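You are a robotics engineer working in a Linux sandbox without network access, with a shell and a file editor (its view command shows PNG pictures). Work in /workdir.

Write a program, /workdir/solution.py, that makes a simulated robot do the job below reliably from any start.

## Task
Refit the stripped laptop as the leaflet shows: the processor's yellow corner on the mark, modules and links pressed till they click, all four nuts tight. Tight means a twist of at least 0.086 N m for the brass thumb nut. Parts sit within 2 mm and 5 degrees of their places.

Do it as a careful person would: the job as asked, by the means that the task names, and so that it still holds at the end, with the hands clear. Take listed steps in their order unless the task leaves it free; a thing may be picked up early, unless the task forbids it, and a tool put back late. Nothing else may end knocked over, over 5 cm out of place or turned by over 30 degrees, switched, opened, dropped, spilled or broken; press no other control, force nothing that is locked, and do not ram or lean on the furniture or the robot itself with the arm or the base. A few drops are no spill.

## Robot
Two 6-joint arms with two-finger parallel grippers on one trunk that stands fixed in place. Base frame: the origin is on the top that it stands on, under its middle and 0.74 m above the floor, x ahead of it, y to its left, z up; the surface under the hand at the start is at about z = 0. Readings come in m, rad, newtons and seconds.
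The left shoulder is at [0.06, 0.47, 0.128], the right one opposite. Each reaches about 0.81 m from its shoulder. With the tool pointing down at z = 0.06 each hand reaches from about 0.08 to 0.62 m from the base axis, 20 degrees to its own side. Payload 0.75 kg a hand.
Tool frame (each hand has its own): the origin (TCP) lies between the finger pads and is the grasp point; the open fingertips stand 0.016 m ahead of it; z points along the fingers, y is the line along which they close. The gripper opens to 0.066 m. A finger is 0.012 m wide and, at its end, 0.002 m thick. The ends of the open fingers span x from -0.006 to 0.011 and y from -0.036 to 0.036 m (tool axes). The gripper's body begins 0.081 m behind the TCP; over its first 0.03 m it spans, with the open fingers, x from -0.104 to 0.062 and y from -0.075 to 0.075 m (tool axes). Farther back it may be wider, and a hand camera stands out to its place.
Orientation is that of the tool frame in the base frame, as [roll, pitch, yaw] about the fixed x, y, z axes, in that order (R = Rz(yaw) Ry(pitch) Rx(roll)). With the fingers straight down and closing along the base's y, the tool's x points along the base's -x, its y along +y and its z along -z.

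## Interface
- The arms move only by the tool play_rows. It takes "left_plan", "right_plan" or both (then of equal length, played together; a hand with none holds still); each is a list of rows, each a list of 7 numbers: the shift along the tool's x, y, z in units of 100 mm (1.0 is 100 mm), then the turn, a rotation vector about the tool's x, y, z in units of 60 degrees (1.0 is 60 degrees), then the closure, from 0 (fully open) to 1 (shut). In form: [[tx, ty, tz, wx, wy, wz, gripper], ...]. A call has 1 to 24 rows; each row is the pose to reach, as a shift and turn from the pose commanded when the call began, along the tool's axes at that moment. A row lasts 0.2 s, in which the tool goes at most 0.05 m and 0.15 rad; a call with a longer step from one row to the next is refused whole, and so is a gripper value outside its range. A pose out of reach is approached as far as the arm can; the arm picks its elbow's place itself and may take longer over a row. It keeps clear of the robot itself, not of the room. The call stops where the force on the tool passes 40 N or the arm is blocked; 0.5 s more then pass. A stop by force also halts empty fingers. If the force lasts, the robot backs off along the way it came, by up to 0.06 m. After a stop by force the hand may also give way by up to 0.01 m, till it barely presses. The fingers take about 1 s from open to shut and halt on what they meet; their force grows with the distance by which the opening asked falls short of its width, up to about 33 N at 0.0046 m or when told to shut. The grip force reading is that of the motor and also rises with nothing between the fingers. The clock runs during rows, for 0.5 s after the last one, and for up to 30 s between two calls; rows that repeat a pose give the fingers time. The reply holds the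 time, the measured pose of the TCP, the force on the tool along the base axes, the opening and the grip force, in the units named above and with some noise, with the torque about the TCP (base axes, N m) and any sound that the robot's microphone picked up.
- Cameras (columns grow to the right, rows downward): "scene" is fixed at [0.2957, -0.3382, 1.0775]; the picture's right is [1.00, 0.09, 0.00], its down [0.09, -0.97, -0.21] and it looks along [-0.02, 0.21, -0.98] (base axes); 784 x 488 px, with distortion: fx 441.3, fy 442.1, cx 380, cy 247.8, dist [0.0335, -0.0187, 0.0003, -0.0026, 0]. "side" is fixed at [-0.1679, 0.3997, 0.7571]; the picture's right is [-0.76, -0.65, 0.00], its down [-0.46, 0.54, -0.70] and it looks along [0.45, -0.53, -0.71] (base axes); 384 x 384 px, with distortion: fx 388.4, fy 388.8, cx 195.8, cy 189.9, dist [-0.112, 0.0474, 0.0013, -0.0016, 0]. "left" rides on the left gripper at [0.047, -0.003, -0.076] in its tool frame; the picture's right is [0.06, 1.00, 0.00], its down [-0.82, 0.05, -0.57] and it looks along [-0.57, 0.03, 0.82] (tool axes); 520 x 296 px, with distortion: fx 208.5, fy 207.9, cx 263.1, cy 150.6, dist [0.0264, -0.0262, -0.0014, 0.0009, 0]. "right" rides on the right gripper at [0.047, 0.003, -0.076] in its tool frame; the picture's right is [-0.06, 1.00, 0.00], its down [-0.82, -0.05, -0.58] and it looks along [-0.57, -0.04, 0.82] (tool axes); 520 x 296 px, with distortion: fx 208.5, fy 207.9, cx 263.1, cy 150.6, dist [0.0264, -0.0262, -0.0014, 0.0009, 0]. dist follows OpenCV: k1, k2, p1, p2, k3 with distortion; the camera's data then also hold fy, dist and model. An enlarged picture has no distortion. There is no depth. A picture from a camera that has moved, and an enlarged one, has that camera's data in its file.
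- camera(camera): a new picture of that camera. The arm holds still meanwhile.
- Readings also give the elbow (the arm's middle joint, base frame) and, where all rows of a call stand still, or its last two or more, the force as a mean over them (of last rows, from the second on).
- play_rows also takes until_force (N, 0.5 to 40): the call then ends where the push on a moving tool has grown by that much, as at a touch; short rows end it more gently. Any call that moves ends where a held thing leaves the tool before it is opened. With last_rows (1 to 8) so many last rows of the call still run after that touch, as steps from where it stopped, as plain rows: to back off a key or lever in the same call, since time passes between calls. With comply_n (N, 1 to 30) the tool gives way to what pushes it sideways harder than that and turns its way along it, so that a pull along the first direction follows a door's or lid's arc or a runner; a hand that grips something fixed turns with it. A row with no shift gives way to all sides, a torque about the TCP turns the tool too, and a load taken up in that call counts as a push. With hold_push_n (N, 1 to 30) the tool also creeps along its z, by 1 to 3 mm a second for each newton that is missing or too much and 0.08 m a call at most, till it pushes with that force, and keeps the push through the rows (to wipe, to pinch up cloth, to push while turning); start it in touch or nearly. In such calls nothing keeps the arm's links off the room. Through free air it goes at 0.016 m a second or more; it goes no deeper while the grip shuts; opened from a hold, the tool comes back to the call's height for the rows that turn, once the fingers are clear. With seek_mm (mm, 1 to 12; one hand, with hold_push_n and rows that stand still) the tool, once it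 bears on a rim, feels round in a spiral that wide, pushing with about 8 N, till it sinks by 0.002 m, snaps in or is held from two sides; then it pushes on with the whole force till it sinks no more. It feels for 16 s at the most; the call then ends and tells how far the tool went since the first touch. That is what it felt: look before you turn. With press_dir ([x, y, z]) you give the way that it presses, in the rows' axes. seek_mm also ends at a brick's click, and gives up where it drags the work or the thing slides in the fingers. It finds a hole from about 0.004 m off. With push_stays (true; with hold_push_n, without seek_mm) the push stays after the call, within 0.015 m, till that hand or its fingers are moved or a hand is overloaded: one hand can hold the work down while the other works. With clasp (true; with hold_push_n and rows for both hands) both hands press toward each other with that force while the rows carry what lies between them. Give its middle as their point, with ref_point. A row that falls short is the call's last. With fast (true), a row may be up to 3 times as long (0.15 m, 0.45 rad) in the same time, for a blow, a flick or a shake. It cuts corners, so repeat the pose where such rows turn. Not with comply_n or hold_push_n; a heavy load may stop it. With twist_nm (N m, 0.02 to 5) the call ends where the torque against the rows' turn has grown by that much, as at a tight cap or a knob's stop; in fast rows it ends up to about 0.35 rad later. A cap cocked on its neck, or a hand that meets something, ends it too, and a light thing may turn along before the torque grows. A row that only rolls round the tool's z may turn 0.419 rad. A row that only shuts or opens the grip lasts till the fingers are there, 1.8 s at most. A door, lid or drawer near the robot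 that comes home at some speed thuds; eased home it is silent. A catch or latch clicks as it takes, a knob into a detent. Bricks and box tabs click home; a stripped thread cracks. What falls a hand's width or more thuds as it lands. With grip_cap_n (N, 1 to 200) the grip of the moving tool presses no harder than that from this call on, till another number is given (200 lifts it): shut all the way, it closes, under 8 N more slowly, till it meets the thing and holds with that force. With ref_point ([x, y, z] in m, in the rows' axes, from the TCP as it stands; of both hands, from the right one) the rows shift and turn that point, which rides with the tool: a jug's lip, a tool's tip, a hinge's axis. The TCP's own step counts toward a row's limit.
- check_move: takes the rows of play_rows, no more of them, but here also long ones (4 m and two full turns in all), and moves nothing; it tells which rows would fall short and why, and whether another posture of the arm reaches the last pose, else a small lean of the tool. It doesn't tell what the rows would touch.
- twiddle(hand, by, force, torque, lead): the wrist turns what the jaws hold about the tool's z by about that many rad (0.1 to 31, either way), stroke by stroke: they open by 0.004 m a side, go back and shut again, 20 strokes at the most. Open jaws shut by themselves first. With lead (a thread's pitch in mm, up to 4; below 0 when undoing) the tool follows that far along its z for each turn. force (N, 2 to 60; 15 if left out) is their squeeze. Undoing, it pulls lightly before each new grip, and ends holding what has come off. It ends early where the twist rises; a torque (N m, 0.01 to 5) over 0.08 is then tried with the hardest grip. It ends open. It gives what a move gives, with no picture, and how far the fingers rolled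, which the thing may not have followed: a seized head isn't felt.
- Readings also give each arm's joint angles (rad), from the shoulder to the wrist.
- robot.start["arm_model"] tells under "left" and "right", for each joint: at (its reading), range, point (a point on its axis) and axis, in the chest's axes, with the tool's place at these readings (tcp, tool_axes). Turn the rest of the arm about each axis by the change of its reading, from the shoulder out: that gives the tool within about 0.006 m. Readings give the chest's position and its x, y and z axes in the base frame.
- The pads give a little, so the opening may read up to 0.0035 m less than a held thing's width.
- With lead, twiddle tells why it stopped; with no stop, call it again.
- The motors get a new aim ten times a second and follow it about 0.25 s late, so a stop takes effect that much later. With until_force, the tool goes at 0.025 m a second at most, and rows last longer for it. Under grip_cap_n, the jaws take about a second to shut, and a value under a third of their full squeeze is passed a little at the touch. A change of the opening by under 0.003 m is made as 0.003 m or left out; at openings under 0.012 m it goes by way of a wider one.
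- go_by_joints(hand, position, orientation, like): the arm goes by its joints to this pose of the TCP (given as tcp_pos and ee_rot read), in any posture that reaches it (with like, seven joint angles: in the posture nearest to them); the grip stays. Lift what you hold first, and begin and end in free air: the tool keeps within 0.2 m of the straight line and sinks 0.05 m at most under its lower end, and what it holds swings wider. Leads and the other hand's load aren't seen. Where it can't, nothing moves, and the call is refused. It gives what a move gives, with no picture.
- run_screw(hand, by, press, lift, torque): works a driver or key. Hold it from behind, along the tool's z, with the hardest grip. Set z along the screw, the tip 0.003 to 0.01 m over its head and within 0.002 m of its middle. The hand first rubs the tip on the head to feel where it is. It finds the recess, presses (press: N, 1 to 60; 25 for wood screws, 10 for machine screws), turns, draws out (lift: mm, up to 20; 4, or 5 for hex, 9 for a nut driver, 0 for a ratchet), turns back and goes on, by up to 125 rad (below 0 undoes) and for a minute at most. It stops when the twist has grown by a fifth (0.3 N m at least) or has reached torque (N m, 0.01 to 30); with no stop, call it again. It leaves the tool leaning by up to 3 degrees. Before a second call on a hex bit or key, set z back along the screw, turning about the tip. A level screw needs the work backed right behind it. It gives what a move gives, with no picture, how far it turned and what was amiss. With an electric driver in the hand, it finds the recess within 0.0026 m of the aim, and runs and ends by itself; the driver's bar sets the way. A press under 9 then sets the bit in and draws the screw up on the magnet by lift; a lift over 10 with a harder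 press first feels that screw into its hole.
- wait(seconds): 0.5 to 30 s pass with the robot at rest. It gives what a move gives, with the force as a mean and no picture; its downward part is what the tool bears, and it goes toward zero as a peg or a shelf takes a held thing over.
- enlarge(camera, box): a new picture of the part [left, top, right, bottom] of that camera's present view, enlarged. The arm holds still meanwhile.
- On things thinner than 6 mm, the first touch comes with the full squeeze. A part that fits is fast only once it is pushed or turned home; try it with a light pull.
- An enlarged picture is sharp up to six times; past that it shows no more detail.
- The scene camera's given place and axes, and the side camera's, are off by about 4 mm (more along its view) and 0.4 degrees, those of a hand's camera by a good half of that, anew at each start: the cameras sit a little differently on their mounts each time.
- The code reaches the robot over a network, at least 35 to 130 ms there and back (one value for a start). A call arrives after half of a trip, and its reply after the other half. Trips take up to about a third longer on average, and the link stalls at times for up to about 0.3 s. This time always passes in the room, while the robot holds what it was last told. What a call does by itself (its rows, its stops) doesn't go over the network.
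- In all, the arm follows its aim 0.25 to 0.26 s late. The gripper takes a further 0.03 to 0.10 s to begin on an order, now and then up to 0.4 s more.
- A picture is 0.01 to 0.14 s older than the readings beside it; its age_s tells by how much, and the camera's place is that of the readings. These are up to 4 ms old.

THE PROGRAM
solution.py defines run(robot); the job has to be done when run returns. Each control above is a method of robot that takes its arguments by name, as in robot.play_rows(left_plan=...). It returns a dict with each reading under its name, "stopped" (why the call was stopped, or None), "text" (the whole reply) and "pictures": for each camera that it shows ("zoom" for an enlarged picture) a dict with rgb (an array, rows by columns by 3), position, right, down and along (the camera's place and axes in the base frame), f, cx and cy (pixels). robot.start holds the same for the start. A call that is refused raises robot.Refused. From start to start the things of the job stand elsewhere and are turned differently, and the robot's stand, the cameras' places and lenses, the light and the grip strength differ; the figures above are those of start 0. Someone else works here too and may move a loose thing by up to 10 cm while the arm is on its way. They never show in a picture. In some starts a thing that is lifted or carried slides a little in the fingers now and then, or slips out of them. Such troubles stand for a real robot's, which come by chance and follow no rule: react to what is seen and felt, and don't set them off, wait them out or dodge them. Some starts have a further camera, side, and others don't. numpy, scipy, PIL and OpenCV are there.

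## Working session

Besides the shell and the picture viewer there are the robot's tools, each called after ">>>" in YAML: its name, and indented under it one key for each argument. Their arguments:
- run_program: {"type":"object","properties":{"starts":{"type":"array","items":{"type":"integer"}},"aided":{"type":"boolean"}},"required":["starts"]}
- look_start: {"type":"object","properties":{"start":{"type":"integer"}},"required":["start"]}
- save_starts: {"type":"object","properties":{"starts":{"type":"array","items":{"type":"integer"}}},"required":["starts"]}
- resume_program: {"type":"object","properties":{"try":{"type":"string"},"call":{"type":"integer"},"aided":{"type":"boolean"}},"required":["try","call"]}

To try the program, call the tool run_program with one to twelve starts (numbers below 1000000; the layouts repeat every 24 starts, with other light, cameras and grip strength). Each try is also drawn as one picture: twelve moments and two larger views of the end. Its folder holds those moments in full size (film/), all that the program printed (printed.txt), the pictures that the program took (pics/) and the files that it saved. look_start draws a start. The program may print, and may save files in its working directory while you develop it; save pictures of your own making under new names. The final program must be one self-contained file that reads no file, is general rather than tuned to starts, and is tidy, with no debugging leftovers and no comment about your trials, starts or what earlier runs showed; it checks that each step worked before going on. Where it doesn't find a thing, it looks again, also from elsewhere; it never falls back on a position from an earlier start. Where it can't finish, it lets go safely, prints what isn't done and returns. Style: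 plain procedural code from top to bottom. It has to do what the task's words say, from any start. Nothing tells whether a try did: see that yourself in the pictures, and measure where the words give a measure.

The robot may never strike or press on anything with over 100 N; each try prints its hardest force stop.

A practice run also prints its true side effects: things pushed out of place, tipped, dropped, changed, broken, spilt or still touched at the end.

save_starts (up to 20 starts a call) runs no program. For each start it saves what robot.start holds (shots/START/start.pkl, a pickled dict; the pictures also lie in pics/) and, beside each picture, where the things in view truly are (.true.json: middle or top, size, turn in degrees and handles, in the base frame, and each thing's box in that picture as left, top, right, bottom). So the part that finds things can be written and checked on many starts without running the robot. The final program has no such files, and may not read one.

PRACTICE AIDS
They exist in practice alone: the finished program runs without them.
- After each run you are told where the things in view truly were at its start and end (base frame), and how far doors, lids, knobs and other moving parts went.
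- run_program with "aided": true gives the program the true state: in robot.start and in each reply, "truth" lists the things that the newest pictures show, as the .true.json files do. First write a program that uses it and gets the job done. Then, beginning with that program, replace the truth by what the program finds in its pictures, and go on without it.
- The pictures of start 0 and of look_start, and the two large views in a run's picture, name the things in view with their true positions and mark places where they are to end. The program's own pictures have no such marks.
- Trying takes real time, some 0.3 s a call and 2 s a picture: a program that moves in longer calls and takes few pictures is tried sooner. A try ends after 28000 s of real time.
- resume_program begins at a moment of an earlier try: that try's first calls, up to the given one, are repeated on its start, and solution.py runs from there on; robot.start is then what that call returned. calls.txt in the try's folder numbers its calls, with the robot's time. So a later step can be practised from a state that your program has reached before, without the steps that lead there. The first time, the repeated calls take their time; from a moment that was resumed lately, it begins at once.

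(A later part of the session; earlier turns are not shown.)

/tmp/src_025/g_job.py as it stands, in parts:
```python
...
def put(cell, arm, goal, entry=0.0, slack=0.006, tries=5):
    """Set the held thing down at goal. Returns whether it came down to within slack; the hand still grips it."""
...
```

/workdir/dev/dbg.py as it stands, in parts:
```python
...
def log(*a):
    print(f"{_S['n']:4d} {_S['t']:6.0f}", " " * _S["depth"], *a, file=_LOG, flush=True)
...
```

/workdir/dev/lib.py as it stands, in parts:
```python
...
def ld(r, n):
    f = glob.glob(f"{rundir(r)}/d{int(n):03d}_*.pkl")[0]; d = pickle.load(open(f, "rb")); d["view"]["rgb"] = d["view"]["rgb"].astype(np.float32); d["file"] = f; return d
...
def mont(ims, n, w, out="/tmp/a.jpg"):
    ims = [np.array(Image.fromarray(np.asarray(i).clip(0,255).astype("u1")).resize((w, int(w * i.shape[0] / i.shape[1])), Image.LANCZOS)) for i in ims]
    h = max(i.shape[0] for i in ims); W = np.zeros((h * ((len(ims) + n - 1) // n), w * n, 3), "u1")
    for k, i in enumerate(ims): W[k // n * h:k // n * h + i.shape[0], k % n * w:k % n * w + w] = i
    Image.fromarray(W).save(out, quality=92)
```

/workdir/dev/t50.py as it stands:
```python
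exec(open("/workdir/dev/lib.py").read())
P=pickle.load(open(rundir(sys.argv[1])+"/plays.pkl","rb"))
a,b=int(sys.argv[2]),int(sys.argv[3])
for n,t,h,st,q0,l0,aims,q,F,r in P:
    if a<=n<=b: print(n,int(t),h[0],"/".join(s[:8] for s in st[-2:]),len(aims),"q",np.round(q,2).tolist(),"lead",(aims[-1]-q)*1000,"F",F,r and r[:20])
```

View /tmp/a.jpg

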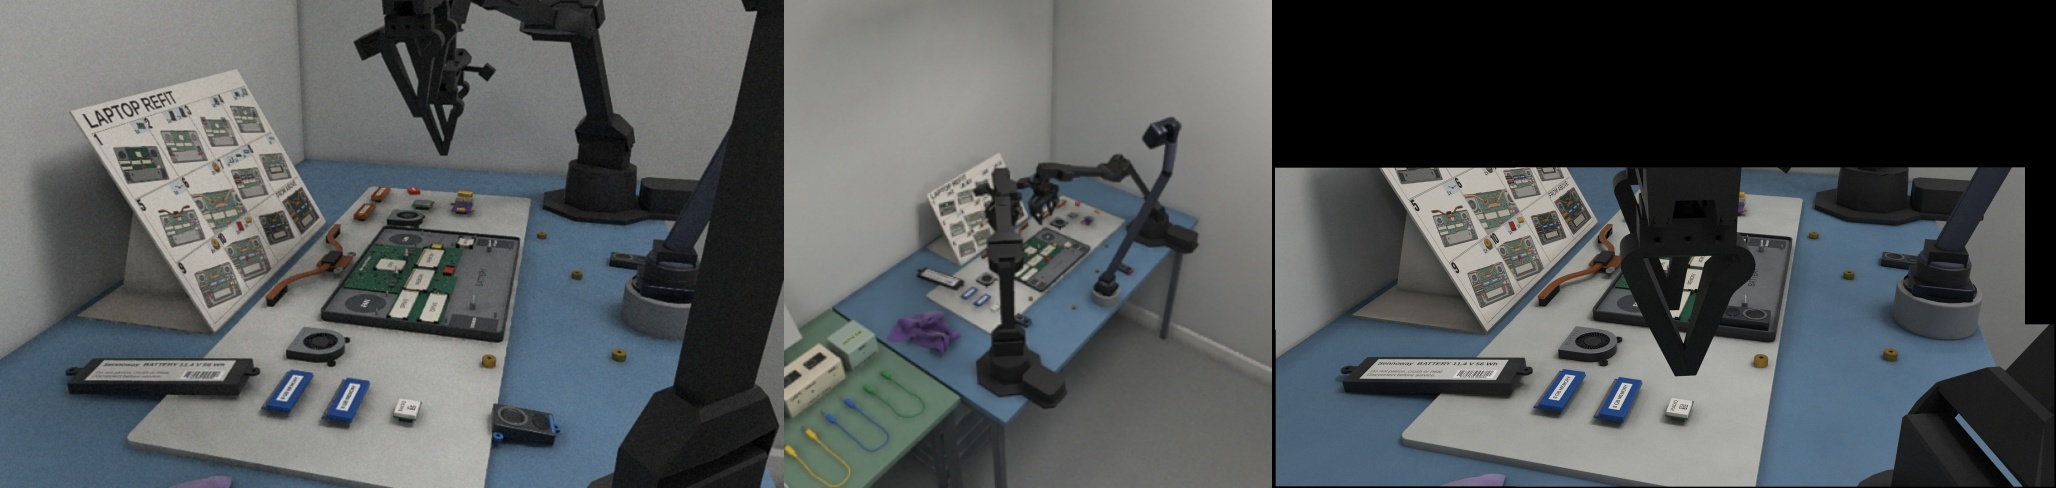

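```bash
cd /workdir && awk '/===== red speaker/,/===== fan 0/' runs/025_start8/log.txt | grep -v -E "opening|travel|lifted|REPLY check" | cut -c1-175 | head -48; echo; awk '/===== blue speaker/,/===== red/' runs/025_start4/log.txt | grep -v -E "opening|travel|lifted|REPLY check" | cut -c1-175 | tail -24
```

```text
 111    163  ===== red speaker 0
 112    163   plan red speaker [220.7 -16.5 8.5 h-0.2 t0.2] right lean 10 cost 0.1 final True open 50 hold [ 0.   3.1 20.2] goal [138.0 -76.0 17.0 h0.0 t0.0] 0s
 114    169     park left
 118    173    recognise redspeaker [221.8 -16.0 8.6 h0.0 t0.2] s0.82 d [1.1 0.6 0.1][-0.4 -0.1  0.2] d039_rredspeaker
 118    173   spot -> True
 119    173   plan red speaker [221.8 -16.0 8.6 h0.0 t0.2] right lean 10 cost 0.0 final True open 50 hold [ 0.   3.1 20.2] goal [138.0 -76.0 17.0 h0.0 t0.0] 0s
 121    177    match redspeaker [221.9 -16.0 8.4 h0.1 t0.8] s0.77 d [ 0.1 -0.1 -0.2][-0.6 -0.   0. ] d040_redspeaker
 129    184    steer True 7 off [ 0.4 -0.6  0.1] rot [ 0.1 -0.   0.1] F [1.8 0.9 2.5]
 130    185    lower 1 off [ 0.7 -0.8  0.3] rot [ 0.1 -0.   0.1] F [0.9 0.3 2.3]
 132    188   take -> True
 135    191    learn right True share 0.84 tip moved [2.5 0.1 0.2][ 0. -0.  0.] d041_learn
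 136    191    match redspeaker [138.6 -77.9 39.7 h-0.3 t0.3] s0.68 d [ 0.1 -0.4 -0.1][-0.4 -0.2 -0.4] d042_redspeaker
 140    195    steer True 4 off [-0.2  0.   0.5] rot [-0.   0.1  0. ] F [-0.3  1.3  1.9]
 142    197    lower 2 off [0.5 0.4 8.9] rot [-0.2  0.1 -0.2] F [ 0.2 -1.1  8.2]
 144    198    learn right True share 0.87 tip moved [ 0.1  0.1 -0.1][-0. -0.  0.] d043_learn
 145    198    match redspeaker [139.5 -76.0 42.1 h0.2 t0.1] s0.69 d [ 0. -0. -0.][-0.1 -0.1  0.1] d044_redspeaker
 150    203    steer True 5 off [-0.4  0.4 -0.5] rot [-0.2 -0.1  0. ] F [-0.2  1.1  2.1]
 151    204    lower 1 off [-0.2  0.4  8.9] rot [-0.1  0.1  0. ] F [-0.8 -2.   5.9]
 153    205    learn right True share 0.88 tip moved [-0.2 -0.1 -0.1][0. 0. 0.] d045_learn
 154    205    match redspeaker [138.8 -75.2 42.0 h-0.0 t0.2] s0.68 d [ 0. -0.  0.][-0.  -0.1 -0.1] d046_redspeaker
 159    210    steer True 5 off [-0.5  0.4  0.6] rot [ 0.1  0.1 -0. ] F [1.3 0.8 1.3]
 160    211    lower 1 off [-0.2  0.6  8.8] rot [ 0.   0.2 -0.3] F [ 1.7 -0.2  9.2]
 162    212    learn right True share 0.88 tip moved [ 0.   0.1 -0.1][-0.  0.  0.] d047_learn
 163    212    match redspeaker [137.8 -75.2 41.4 h0.1 t0.7] s0.71 d [-0.  -0.1  0. ][-0.7  0.1  0.1] d048_redspeaker
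 169    218    steer True 6 off [-0.3 -0.8 -0.1] rot [0.4 0.1 0. ] F [0.4 0.5 0.5]
 170    219    lower 1 off [-0.2  0.7  9.2] rot [-0.2 -0.1 -0.4] F [0.6 0.5 5.9]
 172    220    learn right True share 0.89 tip moved [-0.   0.1 -0.2][-0.  0. -0.] d049_learn
 173    220    match redspeaker [138.6 -74.5 40.6 h0.4 t0.2] s0.70 d [ 0. -0.  0.][-0.1 -0.1 -0. ] d050_redspeaker
 178    225    steer True 5 off [-0.3 -0.4  0.3] rot [ 0.  -0.2 -0.1] F [1.  0.3 0.4]
 180    227    lower 2 off [ 0.3 -0.1  9.1] rot [-0.2  0.2 -0. ] F [ 0.  -2.6 11.6]
 180    227   put -> False
 185    233    learn right True share 0.82 tip moved [ 0.2 -0.1  0.1][-0.  0.  0.] d051_learn
 186    233    match redspeaker [138.5 -75.7 24.9 h0.1 t11.8] s0.62 d [0.5 0.3 7.9][ 4.9 10.7  0.1] d052_redspeaker
 186    233    match redspeaker [138.4 -75.8 25.0 h0.1 t11.7] s0.61 d [ 0.3 -0.  -1. ][ 4.7 10.7  0.1] d053_redspeaker
 186    233   inspect -> False
 187    233   plan red speaker [138.5 -75.7 24.9 h0.1 t11.8] right lean 10 cost 0.1 final True open 50 hold [ 0.   3.1 20.2] goal [138.0 -76.0 17.0 h0.0 t0.0] 0s
 190    236    recognise redspeaker [138.3 -75.6 24.8 h0.2 t12.3] s0.64 d [-0.2  0.1 -0.1][0.3 0.5 0.1] d054_rredspeaker
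 190    236   spot -> True
 191    236   plan red speaker [138.3 -75.6 24.8 h0.2 t12.3] right lean 10 cost 0.0 final True open 50 hold [ 0.   3.1 20.2] goal [138.0 -76.0 17.0 h0.0 t0.0] 0s
 193    241    match redspeaker [138.3 -75.6 24.7 h0.3 t12.4] s0.66 d [ 0.1 -0.1 -0.1][-0.2  0.2  0. ] d055_redspeaker
 200    247    steer True 6 off [0.1 0.  0.5] rot [ 0.  -0.  -0.1] F [0.5 0.3 2.2]
 201    248    lower 1 off [0.2 0.2 0.4] rot [-0.  -0.  -0.1] F [-0.2  1.5  2.3]
 203    252   take -> True
 205    253    learn right True share 0.88 tip moved [-0.1 -0.  -0.2][0. 0. 0.] d056_learn
 206    253    match redspeaker [139.3 -75.7 40.7 h-0.1 t0.6] s0.67 d [ 0.1 -0.3 -0.4][-0.3 -0.2 -0. ] d057_redspeaker
 210    257    steer True 4 off [-0.2 -0.8  0.4] rot [-0.   0.  -0.3] F [1.  0.8 2.6]
 212    259    lower 2 off [ 0.4 -0.   9.1] rot [-0.3  0.  -0.8] F [-0.5 -2.  11.9]
 214    260    learn right True share 0.88 tip moved [ 0.1  0.1 -0.1][ 0.  0. -0.] d058_learn

  83    128   plan blue speaker [-317.5 -145.1 5.8 h-172.3 t7.6] left lean 0 cost 0.0 final True open 50 hold [-0.  -2.4 20. ] goal [-138.0 -76.0 17.0 h0.0 t0.0] 0s
  85    132    match bluespeaker [-317.6 -144.9 5.7 h-172.3 t8.0] s0.76 d [ 0.1 -0.3 -0.2][-0.4  0.3  0. ] d033_bluespeaker
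  93    139    steer True 7 off [-0.6 -0.2 -0.1] rot [0.1 0.1 0.3] F [-0.2 -1.7  2.8]
  94    140    lower 1 off [-0.3 -0.9  0.2] rot [0.3 0.3 0.2] F [-0.5  0.2  2.5]
  96    143   take -> True
 100    151    learn left True share 0.76 tip moved [-0.   0.2  0.2][ 0. -0.  0.] d034_learn
 101    151    match bluespeaker [-136.0 -75.6 40.6 h-0.1 t0.3] s0.54 d [ 0.  -0.2 -0.1][0.  0.1 0.1] d035_bluespeaker
 116    165    steer True 15 off [-0.7 -0.1  0.4] rot [-0.1 -0.1 -0. ] F [ 0.5 -1.   1.9]
 118    166    lower 2 off [-0.6  0.1  8.4] rot [-0.1 -0.1  0.2] F [-1.9  1.2  7.4]
 120    167    learn left True share 0.75 tip moved [ 0.1 -0.2  0.1][ 0. -0. -0.] d036_learn
 121    167    match bluespeaker [-135.5 -75.8 42.1 h0.1 t0.2] s0.54 d [-0. -0. -0.][-0.2  0.1 -0. ] d037_bluespeaker
 126    172    steer True 5 off [ 0.1 -0.1 -0.1] rot [0.1 0.  0.1] F [ 1.  -0.1  1.6]
 128    174    lower 2 off [ 0.5 -1.1  8.5] rot [-0.5  0.2  0.2] F [-0.6  0.4  6.9]
 130    175    learn left True share 0.72 tip moved [ 0.  -0.1 -0. ][ 0. -0.  0.] d038_learn
 131    175    match bluespeaker [-134.4 -77.1 41.8 h0.4 t0.2] s0.55 d [ 0.  -0.1 -0.1][-0.2  0.1  0. ] d039_bluespeaker
 136    179    steer True 5 off [ 0.3  0.4 -0.7] rot [ 0.1 -0.1  0.1] F [ 0.1 -0.5  1.1]
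 141    183    lower 5 off [0.6 1.8 0.6] rot [-0.1  0.2 -0.1] F [-2.4  3.1  8. ]
 141    183   put -> True
 146    189    learn left True share 0.84 tip moved [-0.   0.1 -0. ][-0. -0. -0.] d040_learn
 147    189    match bluespeaker [-137.7 -75.6 17.3 h0.0 t0.8] s0.59 d [0.3 0.4 0.3][-0.7  0.3  0. ] d041_bluespeaker
 147    189    match bluespeaker [-137.7 -75.6 17.3 h0.0 t0.7] s0.59 d [ 2.1 -0.2 -0.4][-0.9  0.4 -0.1] d042_bluespeaker
 147    189   inspect -> True
 147    189  RESULT blue speaker 0 True [-137.7 -75.6 17.3 h0.0 t0.7] truth [233.  92.  23.] z[0.017, 0.029] yaw -90.0 tilt 0
 147    189  ===== red speaker 0
```

```bash
cd /workdir && cat > dev/t58.py <<'EOF'
exec(open("/workdir/dev/lib.py").read())
r=sys.argv[1]; ims=[]
for n in sys.argv[4:]:
    d=ld(r,n); ims.append(d["view"]["rgb"])
mont(ims,int(sys.argv[2]),int(sys.argv[3]))
EOF
python dev/t58.py 25:8 2 900 52 44 54 51; awk '/===== red speaker/,/===== fan 0/' runs/025_start8/log.txt | grep -E "lower|inspect|put ->" | cut -c1-100 | tail -19
```

```text
 212    259    lower 2 off [ 0.4 -0.   9.1] rot [-0.3  0.  -0.8] F [-0.5 -2.  11.9]
 222    267    lower 1 off [-0.1 -0.1  9.6] rot [ 0.2  0.1 -0.3] F [ 1.4 -0.7  6. ]
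 232    274    lower 2 off [0.4 0.4 9.2] rot [-0.1 -0.1 -0.3] F [ 0.5 -1.4  9. ]
 242    282    lower 1 off [-0.6  0.8  9.7] rot [-0.1 -0.  -0.3] F [-0.8 -0.1  5.3]
 255    292    lower 1 off [ 0.6  0.2 10. ] rot [ 0.2 -0.1 -0.3] F [ 0.4 -1.5  6. ]
 255    292   put -> False
 261    298   inspect -> False
 278    317    lower 2 off [-0.3 -0.2 -0. ] rot [ 0. -0.  0.] F [1.  0.  1.8]
 289    327    lower 1 off [-0.5  0.  10.1] rot [-0. -0.  0.] F [-0.8 -1.4  7.6]
 298    334    lower 1 off [-0.  -0.5  9.9] rot [ 0.   0.2 -0.2] F [-0.4 -0.5  5.6]
 308    342    lower 2 off [-0.4 -0.1  9.4] rot [-0.1  0.1 -0.1] F [-0.8 -0.9 11.5]
 318    350    lower 1 off [-0.8  0.2 10. ] rot [-0.   0.2 -0.1] F [0.2 0.3 6.2]
 327    357    lower 1 off [0.3 0.4 9.8] rot [-0.2  0.1 -0.3] F [ 1.2 -1.2  8.8]
 327    357   put -> False
 333    363   inspect -> False
 350    381    lower 1 off [-0.4 -0.8 -0.4] rot [0.1 0.1 0. ] F [-0.2 -0.3  1.8]
 365    395    lower 5 off [0.4 0.5 0.8] rot [-0.1 -0.2  0.1] F [1.4 0.  7.3]
 365    395   put -> True
 371    401   inspect -> True
```

View /tmp/a.jpg

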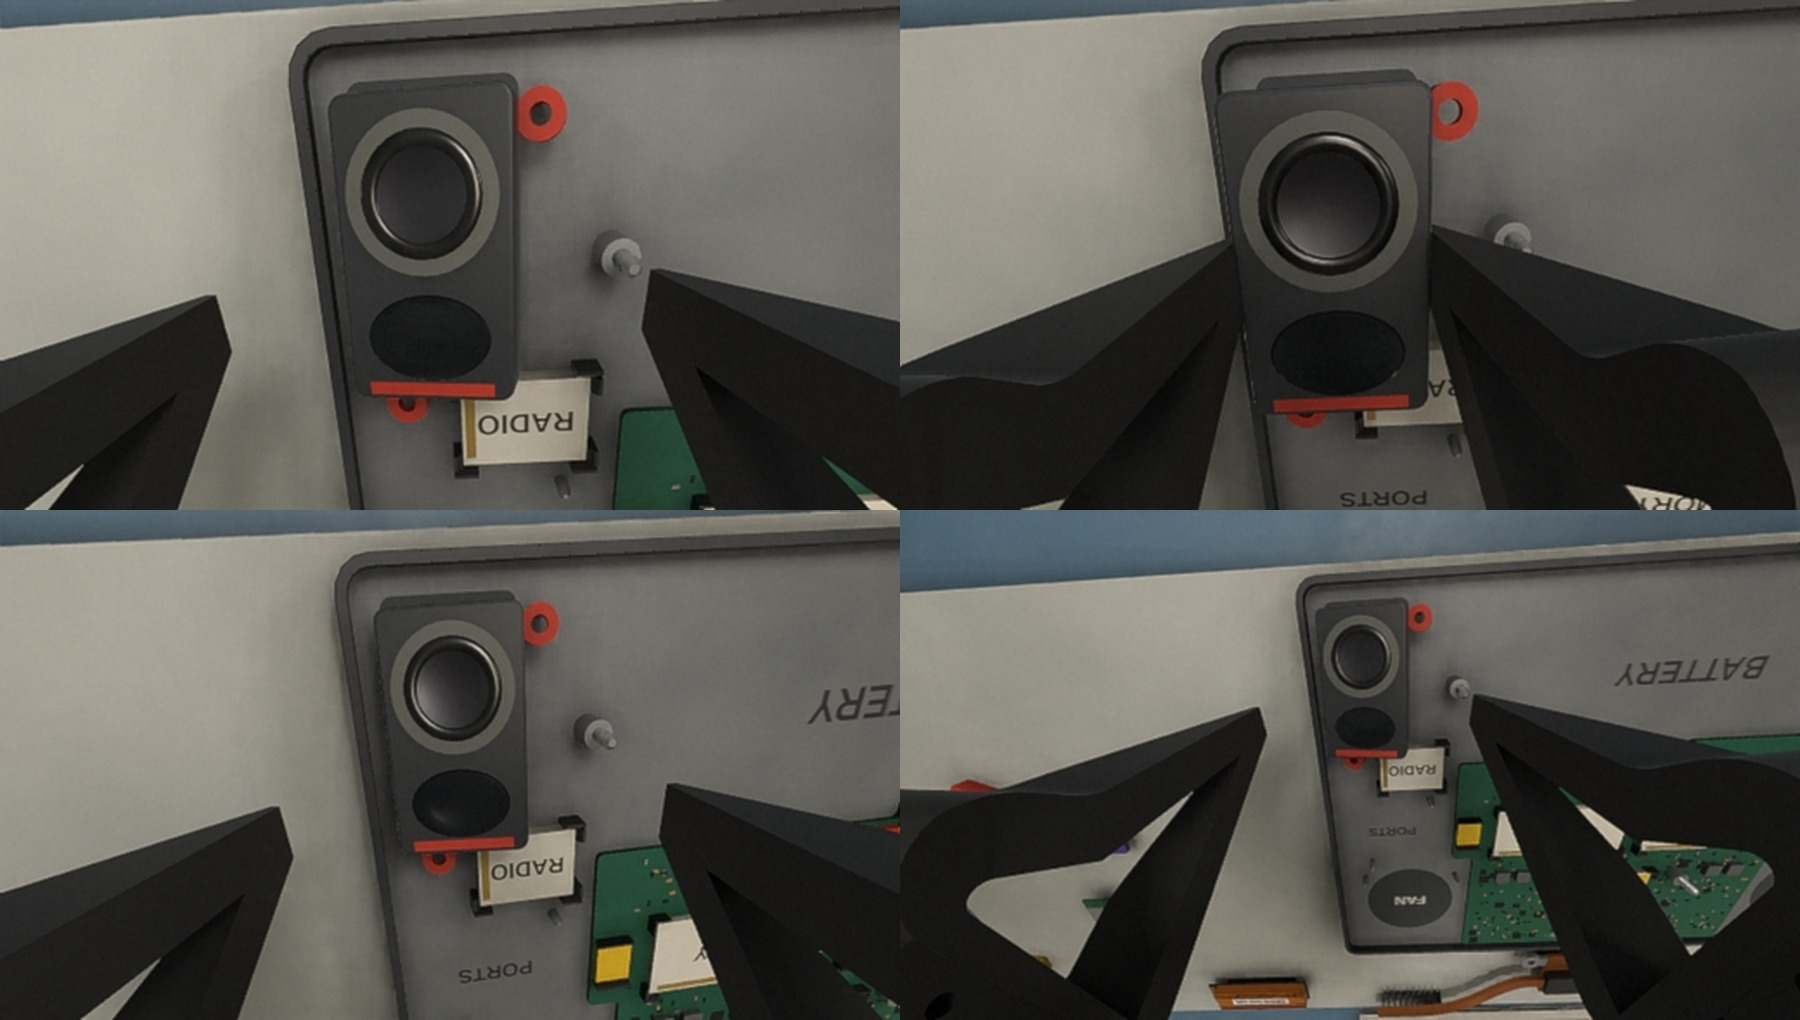

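```bash
cd /workdir && awk '/===== drive 1/,/===== memory module 0/' runs/025_start1/log.txt | grep -v -E "opening|travel|lifted|REPLY check|learn" | sed 's/; the commanded.*//' | cut -c1-150 | awk '!/push 4/ || NR%3==0'; echo; awk '/===== yellow link/,/END/' runs/025_start5/log.txt | grep -v -E "opening|travel|lifted|REPLY check|learn" | cut -c1-170
```

```text
1166   1473  ===== drive 1
1170   1473   plan drive [355.1 168.9 13.4 h-0.1 t0.1] right lean -20 cost 0.6 final True open 38 hold [-2.6  0.  20.1] goal [-119.0 -23.0 22.6 h0.0 t
1172   1480     park left
1176   1486    recognise drive [355.4 167.6 15.0 h0.3 t0.4] s0.85 d [ 0.4 -1.3  1.5][-0.1 -0.5  0.3] d136_rdrive
1176   1486   spot -> True
1178   1486   plan drive [355.5 167.6 15.1 h0.3 t0.6] right lean -20 cost 0.4 final True open 38 hold [-2.6  0.  20.1] goal [-119.0 -23.0 22.6 h0.0 t0
1180   1489    match drive [355.4 167.7 15.0 h0.3 t0.5] s0.85 d [-0.1  0.  -0. ][0. 0. 0.] d137_drive
1188   1497    steer True 7 off [-0.3 -0.1  0.7] rot [0.1 0.1 0.1] F [0.8 0.  0.9]
1189   1498    lower 1 off [-1.1  0.6 -0.7] rot [-0.3 -0.2  0. ] F [-1.3  0.   0.7]
1191   1501   take -> True
1195   1506    match drive [-119.9 -21.0 42.0 h0.5 t0.8] s0.77 d [ 0.2 -0.   0.1][-0.9  0.1  0.2] d139_drive
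1210   1519    steer True 15 off [1.  0.8 0.8] rot [ 0.1  0.  -0. ] F [0.1 0.  2.1]
1213   1521    lower 3 off [1.  1.  2.4] rot [ 0.2 -0.3  0. ] F [ 1.   2.1 11.6]
1213   1521   put -> True
1219   1527    match drive [-119.8 -22.1 22.1 h0.3 t1.4] s0.49 d [-0.8  0.9 -0.5][-0.5 -1.3  0.3] d141_drive
1219   1527    match drive [-119.8 -22.1 22.1 h0.3 t1.4] s0.49 d [ 0.2 -0.1 -2.9][-0.6 -1.6  0.4] d142_drive
1219   1527   inspect -> True
1227   1536   steer True 5 off [ 0.  -0.2  1.5] rot [-0.1 -0.   0.2] F [-0.5 -2.3  1.2]
1230   1539   lower 3 off [0.9 1.9 2. ] rot [ 0.  -0.5  0.4] F [ 0.7 -0.6  7. ]
1232   1541   push 4 None off [0.8 2.  1.7] rot [ 0.7 -0.3 -0.8] F [ 3.3  8.7 14.2] []
1235   1544   push 4 None off [0.  1.4 1.7] rot [ 1.7  0.4 -2. ] F [ 4.  10.9 28.3] []
1241   1549    match drive [-120.0 -22.4 20.9 h0.3 t0.6] s0.54 d [-1.   0.6 -1.7][-0.6 -0.1  0.3] d145_drive
1241   1549    match drive [-120.0 -22.4 21.0 h0.3 t0.8] s0.54 d [-0.3 -0.3 -1.1][-0.3  1.2 -0.1] d146_drive
1241   1549   inspect -> True
1251   1560   steer True 7 off [-0.2  0.9  1.7] rot [-0.1 -0.1 -0.2] F [0.8 0.6 2.7]
1253   1562   lower 2 off [0.2 2.2 3.2] rot [ 0.1 -0.4 -0.2] F [0.2 0.3 5.5]
1256   1565   push 4 None off [-0.   2.   2.7] rot [ 1.   0.1 -1.3] F [ 1.4  7.3 20.5] []
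1259   1568   push 4 None off [-0.2  1.2  2.6] rot [ 1.8  0.9 -2.4] F [ 4.8 16.3 32.2] []
1264   1573    match drive [-119.3 -21.9 23.3 h0.2 t1.5] s0.53 d [-0.3  1.1  0.7][1.4 0.6 0.2] d149_drive
1264   1573    match drive [-119.3 -21.9 23.3 h0.2 t1.3] s0.52 d [0.7 0.5 2.3][ 1.9  0.7 -0.1] d150_drive
1264   1573   inspect -> True
1275   1584   steer True 8 off [-0.6 -0.   0.4] rot [-0.2  0.2  0.2] F [1.5 1.4 1.8]
1278   1587   lower 3 off [-0.1  2.1  1.1] rot [-0.1 -0.4 -0. ] F [ 0.4 -0.7  9. ]
1279   1588   push 4 None off [-0.2  2.3  0.9] rot [ 0.2 -0.4 -0.2] F [ 0.7  1.4 13.6] []
1282   1591   push 4 None off [-0.3  1.9  0.4] rot [ 1.4  0.2 -1.9] F [ 0.6  5.9 24.7] []
1285   1594      REPLY play_rows stopped in row 2 (right hand): the force on the tool passed its limit at 43 N (the readings are from after the stop)
1290   1599    match drive [-117.9 -21.7 25.1 h0.1 t2.0] s0.45 d [1.1 1.3 2.5][ 1.8 -1.   0.1] d153_drive
1290   1599    match drive [-117.9 -21.5 25.1 h0.2 t3.4] s0.45 d [1.4 0.4 1.8][ 1.8 -1.7  0. ] d154_drive
1290   1599   inspect -> False
1291   1599   plan drive [-117.9 -21.5 25.1 h0.2 t3.4] left lean 0 cost 0.2 final True open 38 hold [ 0.4  0.  18.5] goal [-119.0 -23.0 22.6 h0.0 t0.0
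1293   1606     park right
1297   1612    recognise drive [-118.7 -19.2 23.8 h0.2 t7.0] s0.69 d [-0.9  2.2 -1.5][ 3.8  1.3 -0. ] d155_rdrive
1297   1612   spot -> True
1298   1612   plan drive [-118.7 -19.2 23.8 h0.2 t7.0] left lean 0 cost 0.0 final True open 38 hold [ 0.4  0.  18.5] goal [-119.0 -23.0 22.6 h0.0 t0.0
1300   1616    match drive [-118.9 -19.2 24.2 h0.1 t7.1] s0.78 d [-0.2  0.1  0.4][ 0.1 -0.1 -0. ] d156_drive
1308   1623    steer True 7 off [-0.3 -1.2 -0.2] rot [-0.  -0.1  0.3] F [ 0.5 -0.4  1.7]
1309   1623    lower 1 off [-0.4 -0.5 -0.2] rot [-0.   0.1  0.1] F [ 0.1 -0.6  1.8]
1311   1627   take -> True
1314   1628    match drive [-117.4 -22.9 42.8 h-0.1 t0.8] s0.81 d [1.1 0.1 0.6][ 0.5 -0.4  0.1] d158_drive
1325   1638    steer True 11 off [-0.3 -0.2 -0.6] rot [ 0.  -0.2  0. ] F [-0.1 -0.1  1.4]
1327   1640    lower 2 off [-0.6 -0.8  1.8] rot [-0.1 -0.4  0.1] F [ 0.5 -1.5  7.7]
1327   1640   put -> True
1333   1646    match drive [-119.3 -22.8 24.5 h-0.0 t0.4] s0.78 d [-0.3  0.2  1.9][ 0.3  0.3 -0. ] d160_drive
1333   1646    match drive [-119.3 -22.8 24.5 h-0.0 t0.4] s0.78 d [-1.1  0.8  0.1][0.2 0.7 0.1] d161_drive
1333   1646   inspect -> True
1341   1655   steer True 5 off [-0.1 -0.1 -0.2] rot [ 0.  -0.   0.1] F [0.6 0.7 1.7]
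1343   1657   lower 2 off [-0.  0. -1.] rot [ 0.  -0.   0.2] F [ 0.4 -2.1 10.3]
1345   1659   push 4 None off [-0.1 -0.2 -1.1] rot [-0.2 -0.5  0.3] F [ 1.8 -2.8 16.1] []
1346   1660      REPLY play_rows None {'heard': 'snap'}
1351   1664    match drive [-119.1 -23.2 23.1 h-0.0 t0.4] s0.79 d [-0.1 -0.2  0.5][ 0.3  0.3 -0. ] d164_drive
1351   1664    match drive [-119.1 -23.2 23.2 h-0.0 t0.4] s0.79 d [ 0.2 -0.4 -1.3][-0. -0. -0.] d165_drive
1351   1664   inspect -> True
1351   1664  RESULT drive 1 True [-119.1 -23.2 23.2 h-0.0 t0.4] truth [283.  78.  27.] z[0.023, 0.031] yaw -90.0 tilt 0
1351   1664  ===== memory module 0

2049   2782  ===== yellow link 0
2059   2782   plan yellow link [361.2 -87.6 -4.1 h21.6 t0.0] right lean 10 cost 8.6 final True open 30 hold [ 3.1  0.  20.7] goal [96.0 10.0 22.6 h0.0 t0.0] 9s
2064   2805    recognise yellowlink [365.0 -89.8 4.8 h-157.9 t0.1] s0.75 d [ 2.7 -3.4  8.9][   0.1   -0.1 -179.5] d233_ryellowlink
2064   2805   spot -> True
2069   2805   plan yellow link [365.0 -89.8 4.8 h-157.9 t0.1] right lean 10 cost 0.9 final True open 30 hold [ 3.1  0.  20.6] goal [96.0 10.0 22.6 h0.0 t0.0] 1s
2070   2813       REPLY play_rows None {'right hand out of reach, approached as far as the arm can': "row 24 (row 24: the arm would meet the robot's body; short by 0.001 
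2071   2813    match yellowlink [363.1 -89.3 5.9 h-157.8 t0.6] s0.69 d [ 1.6 -1.1  1.1][-0.6 -0.4  0.1] d234_yellowlink
2087   2828    steer True 15 off [ 0.2 -0.6 -0. ] rot [-0.1  0.1 -0. ] F [0.4 1.1 2.3]
2088   2829    lower 1 off [ 0.2 -0.4 -0.4] rot [-0.1  0.  -0.1] F [ 0.4 -0.2  2.1]
2090   2832   take -> True
2095   2841    match yellowlink [90.4 9.6 49.6 h-0.4 t1.1] s0.38 d [-1.4  0.   0.8][-0.1 -0.2 -0.4] d236_yellowlink
2095   2841    match yellowlink [89.9 9.6 50.6 h-0.4 t2.7] s0.51 d [-1.9  0.   1.8][-0.1  1.4 -0.4] d237_yellowlink
2102   2849    steer True 7 off [0.5 0.9 1.7] rot [-0.   0.3  0.1] F [0.4 0.8 2.3]
2106   2852    lower 4 off [1.  1.  0.4] rot [-0.2  0.3 -0. ] F [-1.7 -2.2 14.3]
2106   2852   put -> True
2112   2858    match yellowlink [96.4 9.5 23.2 h0.2 t0.7] s0.70 d [ 0.4 -0.5  0.6][-0.1  0.7  0.2] d239_yellowlink
2112   2858    match yellowlink [96.4 9.5 23.2 h0.2 t0.7] s0.70 d [ 1.5 -1.5  0.2][-0.3  0.3  0.2] d240_yellowlink
2112   2858   inspect -> True
2131   2879   steer False 16 off [-1.6 -3.2 -1.9] rot [ 0.3 -0.2  0.1] F [-1.7 -2.7  1.3]
2132   2879   lower 1 off [-1.2 -2.7  0.6] rot [ 0.3 -0.3  0.1] F [-4.8 -5.6  5.9]
2133   2880   push 4 None off [-0.8 -2.9 -0.4] rot [ 0.2 -0.5  0.1] F [-5.5 -5.9 11.8] []
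2134   2882   push 4 None off [-0.8 -2.8 -0.5] rot [ 0.2 -0.6 -0. ] F [-5.3 -5.5 15.1] []
2135   2883   push 4 None off [-0.8 -2.8 -0.6] rot [ 0.1 -0.7 -0.4] F [-4.4 -3.1 17.1] []
2136   2884   push 4 None off [-0.9 -2.8 -0.7] rot [-0.2 -1.1 -1. ] F [-2.1 -0.6 21.3] []
2137   2885   push 4 None off [-0.8 -2.7 -0.8] rot [-0.4 -1.2 -1.2] F [-3.5 -1.  24. ] []
2138   2886      REPLY play_rows None {'heard': 'snap'}
2138   2886   push 4 None off [-1.5 -3.2 -1.2] rot [-0.4 -1.4 -1.3] F [-4.6 -1.7 26.2] ['snap']
2143   2891    match yellowlink [96.3 9.9 21.7 h5.9 t2.6] s0.72 d [ 0.3 -0.1 -0.9][0.3 2.6 5.9] d243_yellowlink
2143   2891    match yellowlink [96.3 9.9 21.8 h5.9 t2.6] s0.72 d [-0.1  0.4 -1.4][0.4 1.9 5.7] d244_yellowlink
2143   2891   inspect -> False
2143   2891  RESULT yellow link 0 True [96.3 9.9 21.7 h5.9 t2.6] truth [ 314. -137.   27.] z[0.022, 0.031] yaw -84.0 tilt 2
2143   2891  put_back -> None
2145   2896  park right
2145   2896  put_back -> None
2147   2898  park left
2147   2898  END
```

```bash
cd /workdir && awk '$1>=2113 && $1<=2133' runs/025_start5/fine.txt | cut -c1-260 | sed 's/  */ /g'; python dev/t50.py 25:5 2113 2116 | cut -c1-200; grep -E "^ *(2070|211[3-9]) " runs/025_start5/log.txt | cut -c1-420
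```

```text
2116 play r 1 off [-5.1 -0.9 8.7] rot [ 0.2 -0.1 -0.8] F [-1.6 -0.4 1.3] dcmd [ 0.6 3.5 -12.4 -1.4 3.6 -13.9] dq [ 0.4 5.8 0.8 0. 0.2 -13.1] lead [-10.5 -0.3 -32. -0.5 11.2 5.7]
2117 play r 1 off [-2.2 -2.1 4.8] rot [-0.1 0.1 -0.5] F [1. 0.7 2.1] dcmd [ -7.8 9.2 21.7 0.5 -24.7 -3.1] dq [ -7.2 5.3 8.4 1.8 -20.3 -4.7] lead [-11.1 3.6 -18.6 -1.8 6.7 7.3]
2118 play r 1 off [-2.6 -3. -1.4] rot [ 0.3 -0.4 -0.2] F [-2.9 -2.1 0.4] dcmd [-0.4 10.6 -7.5 0.2 -0.9 5.2] dq [-0. 14.7 0.8 -0.9 -3.4 4.5] lead [-11.5 -0.5 -26.9 -0.7 9.2 7.9]
2119 play r 1 off [-2. -3. -2.1] rot [ 0.3 -0.4 -0.1] F [-2.5 -4.4 2.9] dcmd [-0.3 4.5 -2.4 1.3 -5.9 0.2] dq [-1.4 1.9 0.1 1.3 -2.6 -1.5] lead [-10.4 2.1 -29.5 -0.6 6. 9.7]
2120 play r 2 off [-1.9 -3.2 8.4] rot [ 0.3 -0.1 0.1] F [-0.6 -0.3 -2.9] dcmd [ 0.7 -45.9 -11.3 -3.4 30.5 3.5] dq [ -2.1 -20.5 -10.1 0.8 27.2 5.9] lead [ -7.5 -23.3 -30.6 -4.9 9.2 7.3]
2121 play r 1 off [-0.7 -3.3 3.7] rot [-0.2 0. -0.6] F [0.6 0.7 1.5] dcmd [ 2.9 31.1 21.5 -2.4 -24.3 -9. ] dq [ 0.4 5.8 10.3 -4.4 -23.7 -12.2] lead [ -5.1 2.1 -19.4 -2.8 8.6 10.5]
2122 play r 1 off [-1.7 -4.3 -0.8] rot [ 0.1 -0.5 -0. ] F [-2.4 -2.3 0.1] dcmd [ 1.7 9.4 -8.1 2.3 0.7 7.4] dq [ 0.6 10. 1.4 -0.8 -0.4 10.6] lead [ -4. 1.5 -28.9 0.3 9.6 7.3]
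2123 play r 1 off [-1.3 -4. -2.1] rot [ 0.3 -0.6 -0. ] F [-2.8 -5.4 3.3] dcmd [ 0.8 5.6 -3.2 2.7 -6. -1. ] dq [-0.8 5.3 -3. 0.8 0.7 -1.5] lead [ -2.5 1.8 -29.1 2.2 2.9 7.7]
2124 play r 2 off [-3.7 -2.7 7.8] rot [ 0.2 -0.2 -0.1] F [ 1. 0.5 -2.4] dcmd [ 2.6 -46.2 -10.1 0.2 29.6 2.7] dq [ 5.2 -21.7 -5.3 0.9 20.6 6.4] lead [ -5.1 -22.6 -34. 1.5 11.9 4. ]
2125 play r 1 off [-3.2 -1.4 3.2] rot [-0.1 0.4 -0.6] F [0.3 0.6 1.6] dcmd [ -2.7 31.9 22.1 1.2 -25.7 -9.3] dq [ -0.7 5.7 11.2 7.6 -27.4 -15.6] lead [ -7. 3.6 -23. -4.9 13.6 10.3]
2126 play r 1 off [-3.9 -2.4 -1.3] rot [ 0.3 -0.2 -0.2] F [-2.3 -2. 0.6] dcmd [ -1.3 10.1 -10.8 -3.3 4.7 7.4] dq [ 1.1 10.4 0.5 -3. 0.1 8.6] lead [ -9.4 3.2 -34.4 -5.2 18.2 9. ]
2127 play r 1 off [-3.1 -1.9 -1.9] rot [ 0.4 -0.3 -0.1] F [-2.7 -4.9 2.4] dcmd [-1.3 5.6 -4.9 -0.1 -2.9 -0.1] dq [-0.8 5.2 -5.7 0.3 3.4 -0.8] lead [ -9.9 3.6 -33.6 -5.7 11.8 9.8]
2128 play r 2 off [-2. -2.7 6.9] rot [-0.1 -0.4 0. ] F [-0.3 -0.5 -2.7] dcmd [ -2.2 -47.6 -6.4 -3. 23.9 2. ] dq [ 0.2 -17.9 -8.1 -11.5 20.5 13.5] lead [-12.3 -26.1 -31.8 2.9 15.2 -1.8]
2129 play r 1 off [-0.9 -2.3 3. ] rot [-0.3 0.1 -0.4] F [-0.1 1.1 2.2] dcmd [ -2.4 32.9 22.9 8.1 -27.4 -8.4] dq [ -2.9 4.7 9.5 6.5 -22.6 -15.4] lead [-11.8 2.1 -18.5 4.4 10.4 5.2]
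2130 play r 1 off [-1.5 -3. -0.6] rot [ 0.2 -0.1 0.1] F [-2.6 -1.8 0.6] dcmd [ 0.3 8.6 -8.2 1.8 3.4 3.4] dq [-2.5 8.7 0.7 6.1 0. 1.2] lead [ -9. 1.9 -27.4 0.2 13.7 7.4]
2131 play r 1 off [-1.6 -3.2 -1.9] rot [ 0.3 -0.2 0.1] F [-1.7 -2.7 1.3] dcmd [ 1.3 5. -3.5 -0.8 -3.1 0.7] dq [-0.7 3.3 -0.1 0.9 -0.2 -1.6] lead [ -7. 3.6 -30.8 -1.6 10.9 9.7]
2132 play r 1 off [-1.2 -2.7 0.6] rot [ 0.3 -0.3 0.1] F [-4.8 -5.6 5.9] dcmd [ 1.6 7.2 -0.8 -0.4 -9.3 0.2] dq [ 0.9 3.2 -3.2 -1.9 1.3 2.1] lead [ -6.2 7.6 -28.4 -0.2 0.2 7.8]
2133 play r 2 off [-0.8 -2.9 -0.4] rot [ 0.2 -0.5 0.1] F [-5.5 -5.9 11.8] dcmd [ 0. 6.2 5. -8.8 2.8 0. ] dq [ 0.8 2.8 -0.8 -4.3 -1.1 3.4] lead [ -7. 11. -22.7 -4.7 4.2 4.4]
2113 2861 r set_open/play 3 q [0.85, 0.2, 1.87, 0.18, 0.93, 2.44] lead [ -4.9 -19.7 -28.1  -1.4   6.8  10.5] F [-0.1 -0.1 -2.5] None
2114 2862 r travel/play 2 q [0.85, 0.2, 1.89, 0.2, 0.9, 2.44] lead [-10.6   2.1 -18.7   0.9   7.8   6.5] F [0.4 0.5 2. ] None
2116 2864 r steer/play 1 q [0.85, 0.21, 1.89, 0.2, 0.9, 2.43] lead [-10.5  -0.3 -32.   -0.5  11.2   5.7] F [-1.6 -0.4  1.3] None
2070   2813       REPLY play_rows None {'right hand out of reach, approached as far as the arm can': "row 24 (row 24: the arm would meet the robot's body; short by 0.001 m and 0.122 rad)"}
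2070   2813    travel right hand out of reach, approached as far as the arm can off [ 1.4 -0.1 23.2] rot [-0.6 -1.3 12.8] F [ 2.7  0.9 -0.3]
2113   2862   opening 0.0 -> 0.0 grip 21.6
2114   2863   travel None off [-4.6 -0.2 -1.7] rot [-0.   0.1 -0.1] F [0.4 0.5 2. ]
2115   2863   learn right True share 0.56 tip moved [-0.2  0.1 -0.1][-0.  0. -0.] d241_learn
```

```bash
cd /workdir && cat > dev/t59.py <<'EOF'
import sys,glob,re,numpy as np
# click parts: landing, inspection, pressing
vec=lambda s:[float(x) for x in re.findall(r"-?\d+\.?\d*",s)]
for d in sorted(sum([glob.glob(f"/workdir/runs/{int(r):03d}_start*") for r in sys.argv[1:]],[])):
    name=None; out=[]
    for l in open(d+"/log.txt"):
        x=l[11:].strip()
        if x.startswith("====="): name=x[6:]; out=[]; held=False
        if not name or name.split()[0] not in ("radio","drive","memory","red","yellow") or "speaker" in name: continue
        if x.startswith("take -> True"): out.append("|")
        if x.startswith("lower"): low=vec(x.split("off")[1].split("rot")[0])+[vec(x.split("F")[1])[2]]
        if x.startswith("put ->"): out.append(f"put({low[0]:.1f},{low[1]:.1f},{low[2]:.1f})F{low[3]:.0f}")
        if x.startswith("match"): 
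            m=vec(x.split(" d ")[1].split(" d")[0]); ms.append((m,vec(x.split("] s")[1])[0])) if "ms" in globals() else None
        if x.startswith("learn"): ms=[]; first=True
        if x.startswith("inspect"): m,s=ms[0]; out.append(f"i({m[0]:.1f},{m[1]:.1f},{m[2]:.1f},h{m[5]:.1f})")
        if x.startswith("push 4"):
            if first: out.append(f"p({low[0]:.1f},{low[1]:.1f})"); first=False; out.append("")
            out[-1]="F%.0f"%vec(x.split(" F ")[1])[2]
        if "'snap'}" in x: out.insert(len(out)-1,"*")
        if x.startswith("RESULT"): print(d[-10:].replace("_start",":").replace("/",""),name[:8],*out)
EOF
python dev/t59.py 25 | sort -k2,2 -s
```

```text
025:0 drive 0 | put(-0.7,1.7,1.8)F7 i(-0.4,0.2,1.6,h-0.4) p(0.1,-0.2) * F19 i(-0.1,0.1,-0.2,h-0.5)
025:0 drive 1 | put(-0.3,1.6,1.8)F7 i(-0.3,-0.3,1.8,h-0.6) p(0.2,0.5) * F23 i(-0.1,0.0,0.1,h-0.6)
025:1 drive 0 | put(1.3,-0.2,0.8)F6 i(-0.2,0.2,1.2,h0.2) p(0.5,0.4) * F18 i(-0.1,0.1,-0.0,h0.1)
025:1 drive 1 | put(1.0,1.0,2.4)F12 i(-0.8,0.9,-0.5,h0.3) p(0.9,1.9) F33 i(-1.0,0.6,-1.7,h0.3) p(0.2,2.2) F32 i(-0.3,1.1,0.7,h0.2) p(-0.1,2.1) F-0 i(1.1,1.3,2.5,h0.1) | put(-0.6,-0.8,1.8)F8 i(-0.3,0.2,1.9,h-0.0) p(-0.0,0.0) * F18 i(-0.1,-0.2,0.5,h-0.0)
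025:5 drive 0 | put(1.1,1.7,1.3)F5 i(0.5,0.0,1.2,h-0.2) p(0.1,-0.1) * F19 i(0.2,0.1,0.3,h-0.4)
025:5 drive 1 | put(1.0,0.3,0.7)F12 i(0.4,0.3,1.6,h0.3) p(0.0,1.1) * F18 i(0.1,-0.0,0.3,h0.3)
025:6 drive 0 | put(1.5,0.3,1.2)F7 i(0.1,0.2,1.2,h-0.4) p(0.7,1.5) * F20 i(0.2,-0.1,0.2,h-0.5)
025:6 drive 1 | put(-0.2,-0.5,0.7)F10 i(-0.2,0.2,1.4,h-0.0) p(-0.9,0.5) * F22 i(0.2,-0.0,0.0,h0.0)
025:8 drive 0 | put(2.5,2.3,0.9)F9 i(-3.7,0.1,-1.9,h-0.1) | put(0.4,-1.9,1.7)F8 i(0.6,0.1,1.5,h-0.0) p(-0.7,-0.0) * F18 i(0.2,0.1,0.0,h-0.1)
025:8 drive 1 | put(0.7,0.0,0.8)F8 i(0.6,-0.0,1.8,h0.1) p(0.2,-0.4) * F18 i(0.3,0.1,0.5,h0.1)
025:0 memory m | put(1.9,-1.4,1.4)F6 i(0.2,0.5,1.8,h-0.5) p(0.4,-0.6) * F18 i(0.1,0.0,0.4,h-0.5)
025:0 memory m | put(1.3,-0.6,1.4)F5 i(-0.2,0.3,1.0,h-0.6) p(0.7,-0.2) * F16 i(-0.2,-0.1,0.3,h-0.6)
025:1 memory m | put(-0.3,-1.3,1.8)F7 i(-0.2,0.3,1.5,h0.3) p(0.1,-0.5) * F20 i(-0.0,0.0,0.2,h0.5)
025:1 memory m | put(0.0,-1.2,1.4)F9 i(-0.3,0.3,1.4,h0.2) p(1.4,-1.4) * F19 i(-0.3,0.2,0.2,h-0.2)
025:5 memory m | put(1.7,-0.5,1.1)F11 i(0.3,3.5,1.3,h-0.8) | put(1.9,0.1,2.0)F7 i(-0.4,0.2,2.6,h0.1) | put(1.7,0.4,1.9)F6 i(-0.2,-0.1,2.3,h0.2) p(0.0,-0.5) * F19 i(-0.0,0.2,0.5,h0.3)
025:5 memory m | put(1.9,-0.9,1.5)F10 i(0.3,-0.1,1.3,h0.6) p(0.9,-0.3) * F16 i(-0.3,0.3,0.1,h0.4)
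025:6 memory m | put(0.3,-1.0,1.2)F6 i(0.1,0.3,1.4,h-0.0) p(0.1,0.1) * F20 i(-0.1,0.2,0.3,h-0.1)
025:6 memory m | put(-0.6,-0.9,1.0)F7 i(0.2,0.4,1.1,h-0.9) p(0.3,0.8) * F15 i(-0.0,0.1,0.1,h-0.6)
025:8 memory m | put(1.3,-0.2,1.3)F7 i(0.1,0.5,1.3,h-0.7) p(-0.1,-1.1) * F17 i(-0.0,0.2,0.1,h-0.6)
025:8 memory m | put(0.7,-1.3,1.4)F6 i(-0.0,0.6,0.8,h-0.5) p(0.6,-0.2) * F16 i(-0.1,0.1,0.2,h-0.5)
025:0 radio ca * | put(-0.8,1.2,0.8)F8 i(-0.1,0.2,0.9,h0.2)
025:1 radio ca | put(-0.4,0.1,1.0)F7 * i(-0.2,0.4,1.7,h-0.5) i(-0.1,0.2,0.5,h-0.3)
025:5 radio ca | put(-0.9,-1.8,1.8)F6 * i(0.5,0.0,1.8,h-0.8) i(-0.0,-0.1,0.4,h-0.7)
025:6 radio ca | put(0.4,0.2,0.3)F8 | put(1.0,0.4,1.3)F8 * i(-0.0,0.2,1.8,h0.9) i(-0.0,-0.1,0.4,h0.9)
025:8 radio ca | put(-1.0,0.0,0.9)F6 | * put(0.2,1.1,0.9)F11 i(-0.2,0.2,0.9,h-0.2)
025:0 red link | put(-0.3,0.0,6.6)F8 i(-0.6,-0.2,1.3,h-0.6) p(-0.1,-0.4) * F17 i(0.2,-0.3,0.4,h-0.9)
025:1 red link | put(0.6,0.4,1.1)F9 i(0.1,0.2,0.7,h0.0) p(-0.3,0.7) * F19 i(0.0,-0.1,-0.2,h0.2)
025:5 red link | put(1.8,0.3,0.7)F9 i(-0.2,-0.1,0.9,h-0.5) p(-0.1,0.5) * F16 i(0.1,0.1,-0.2,h-0.6)
025:6 red link | put(0.4,0.9,-1.0)F13 | put(0.6,0.7,0.2)F11 i(-0.4,0.3,0.4,h-0.0) p(0.1,0.1) * F16 i(0.0,0.1,-0.5,h0.1)
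025:8 red link | put(0.0,0.1,-1.2)F6 | put(-0.3,0.9,0.2)F5 i(-0.3,0.2,0.5,h0.3) p(-0.4,0.1) * F14 i(-0.2,-0.1,-0.5,h0.2)
025:0 yellow l | put(-0.1,0.1,0.5)F8 i(-0.3,-0.0,0.8,h0.2) | put(0.7,1.0,1.6)F10 i(-0.2,0.1,1.1,h0.0) p(0.5,0.7) * F18 i(-0.1,0.1,0.0,h-0.0)
025:1 yellow l | put(-1.0,0.3,-0.4)F9 i(-0.1,0.2,0.5,h-0.1) p(0.2,0.5) * F18 i(0.0,0.2,-0.2,h-0.0)
025:5 yellow l | put(1.0,1.0,0.4)F14 i(0.4,-0.5,0.6,h0.2) p(-1.2,-2.7) * F26 i(0.3,-0.1,-0.9,h5.9)
025:6 yellow l | put(1.3,-0.2,0.3)F6 * i(-0.1,0.3,0.4,h-0.3) p(-0.1,-0.7) F17 i(0.2,0.1,-0.6,h-0.6)
025:8 yellow l | put(1.0,1.0,-0.2)F11 i(0.1,0.5,0.7,h0.6) p(0.3,0.2) * F18 i(-0.4,0.3,-0.6,h0.5)
```

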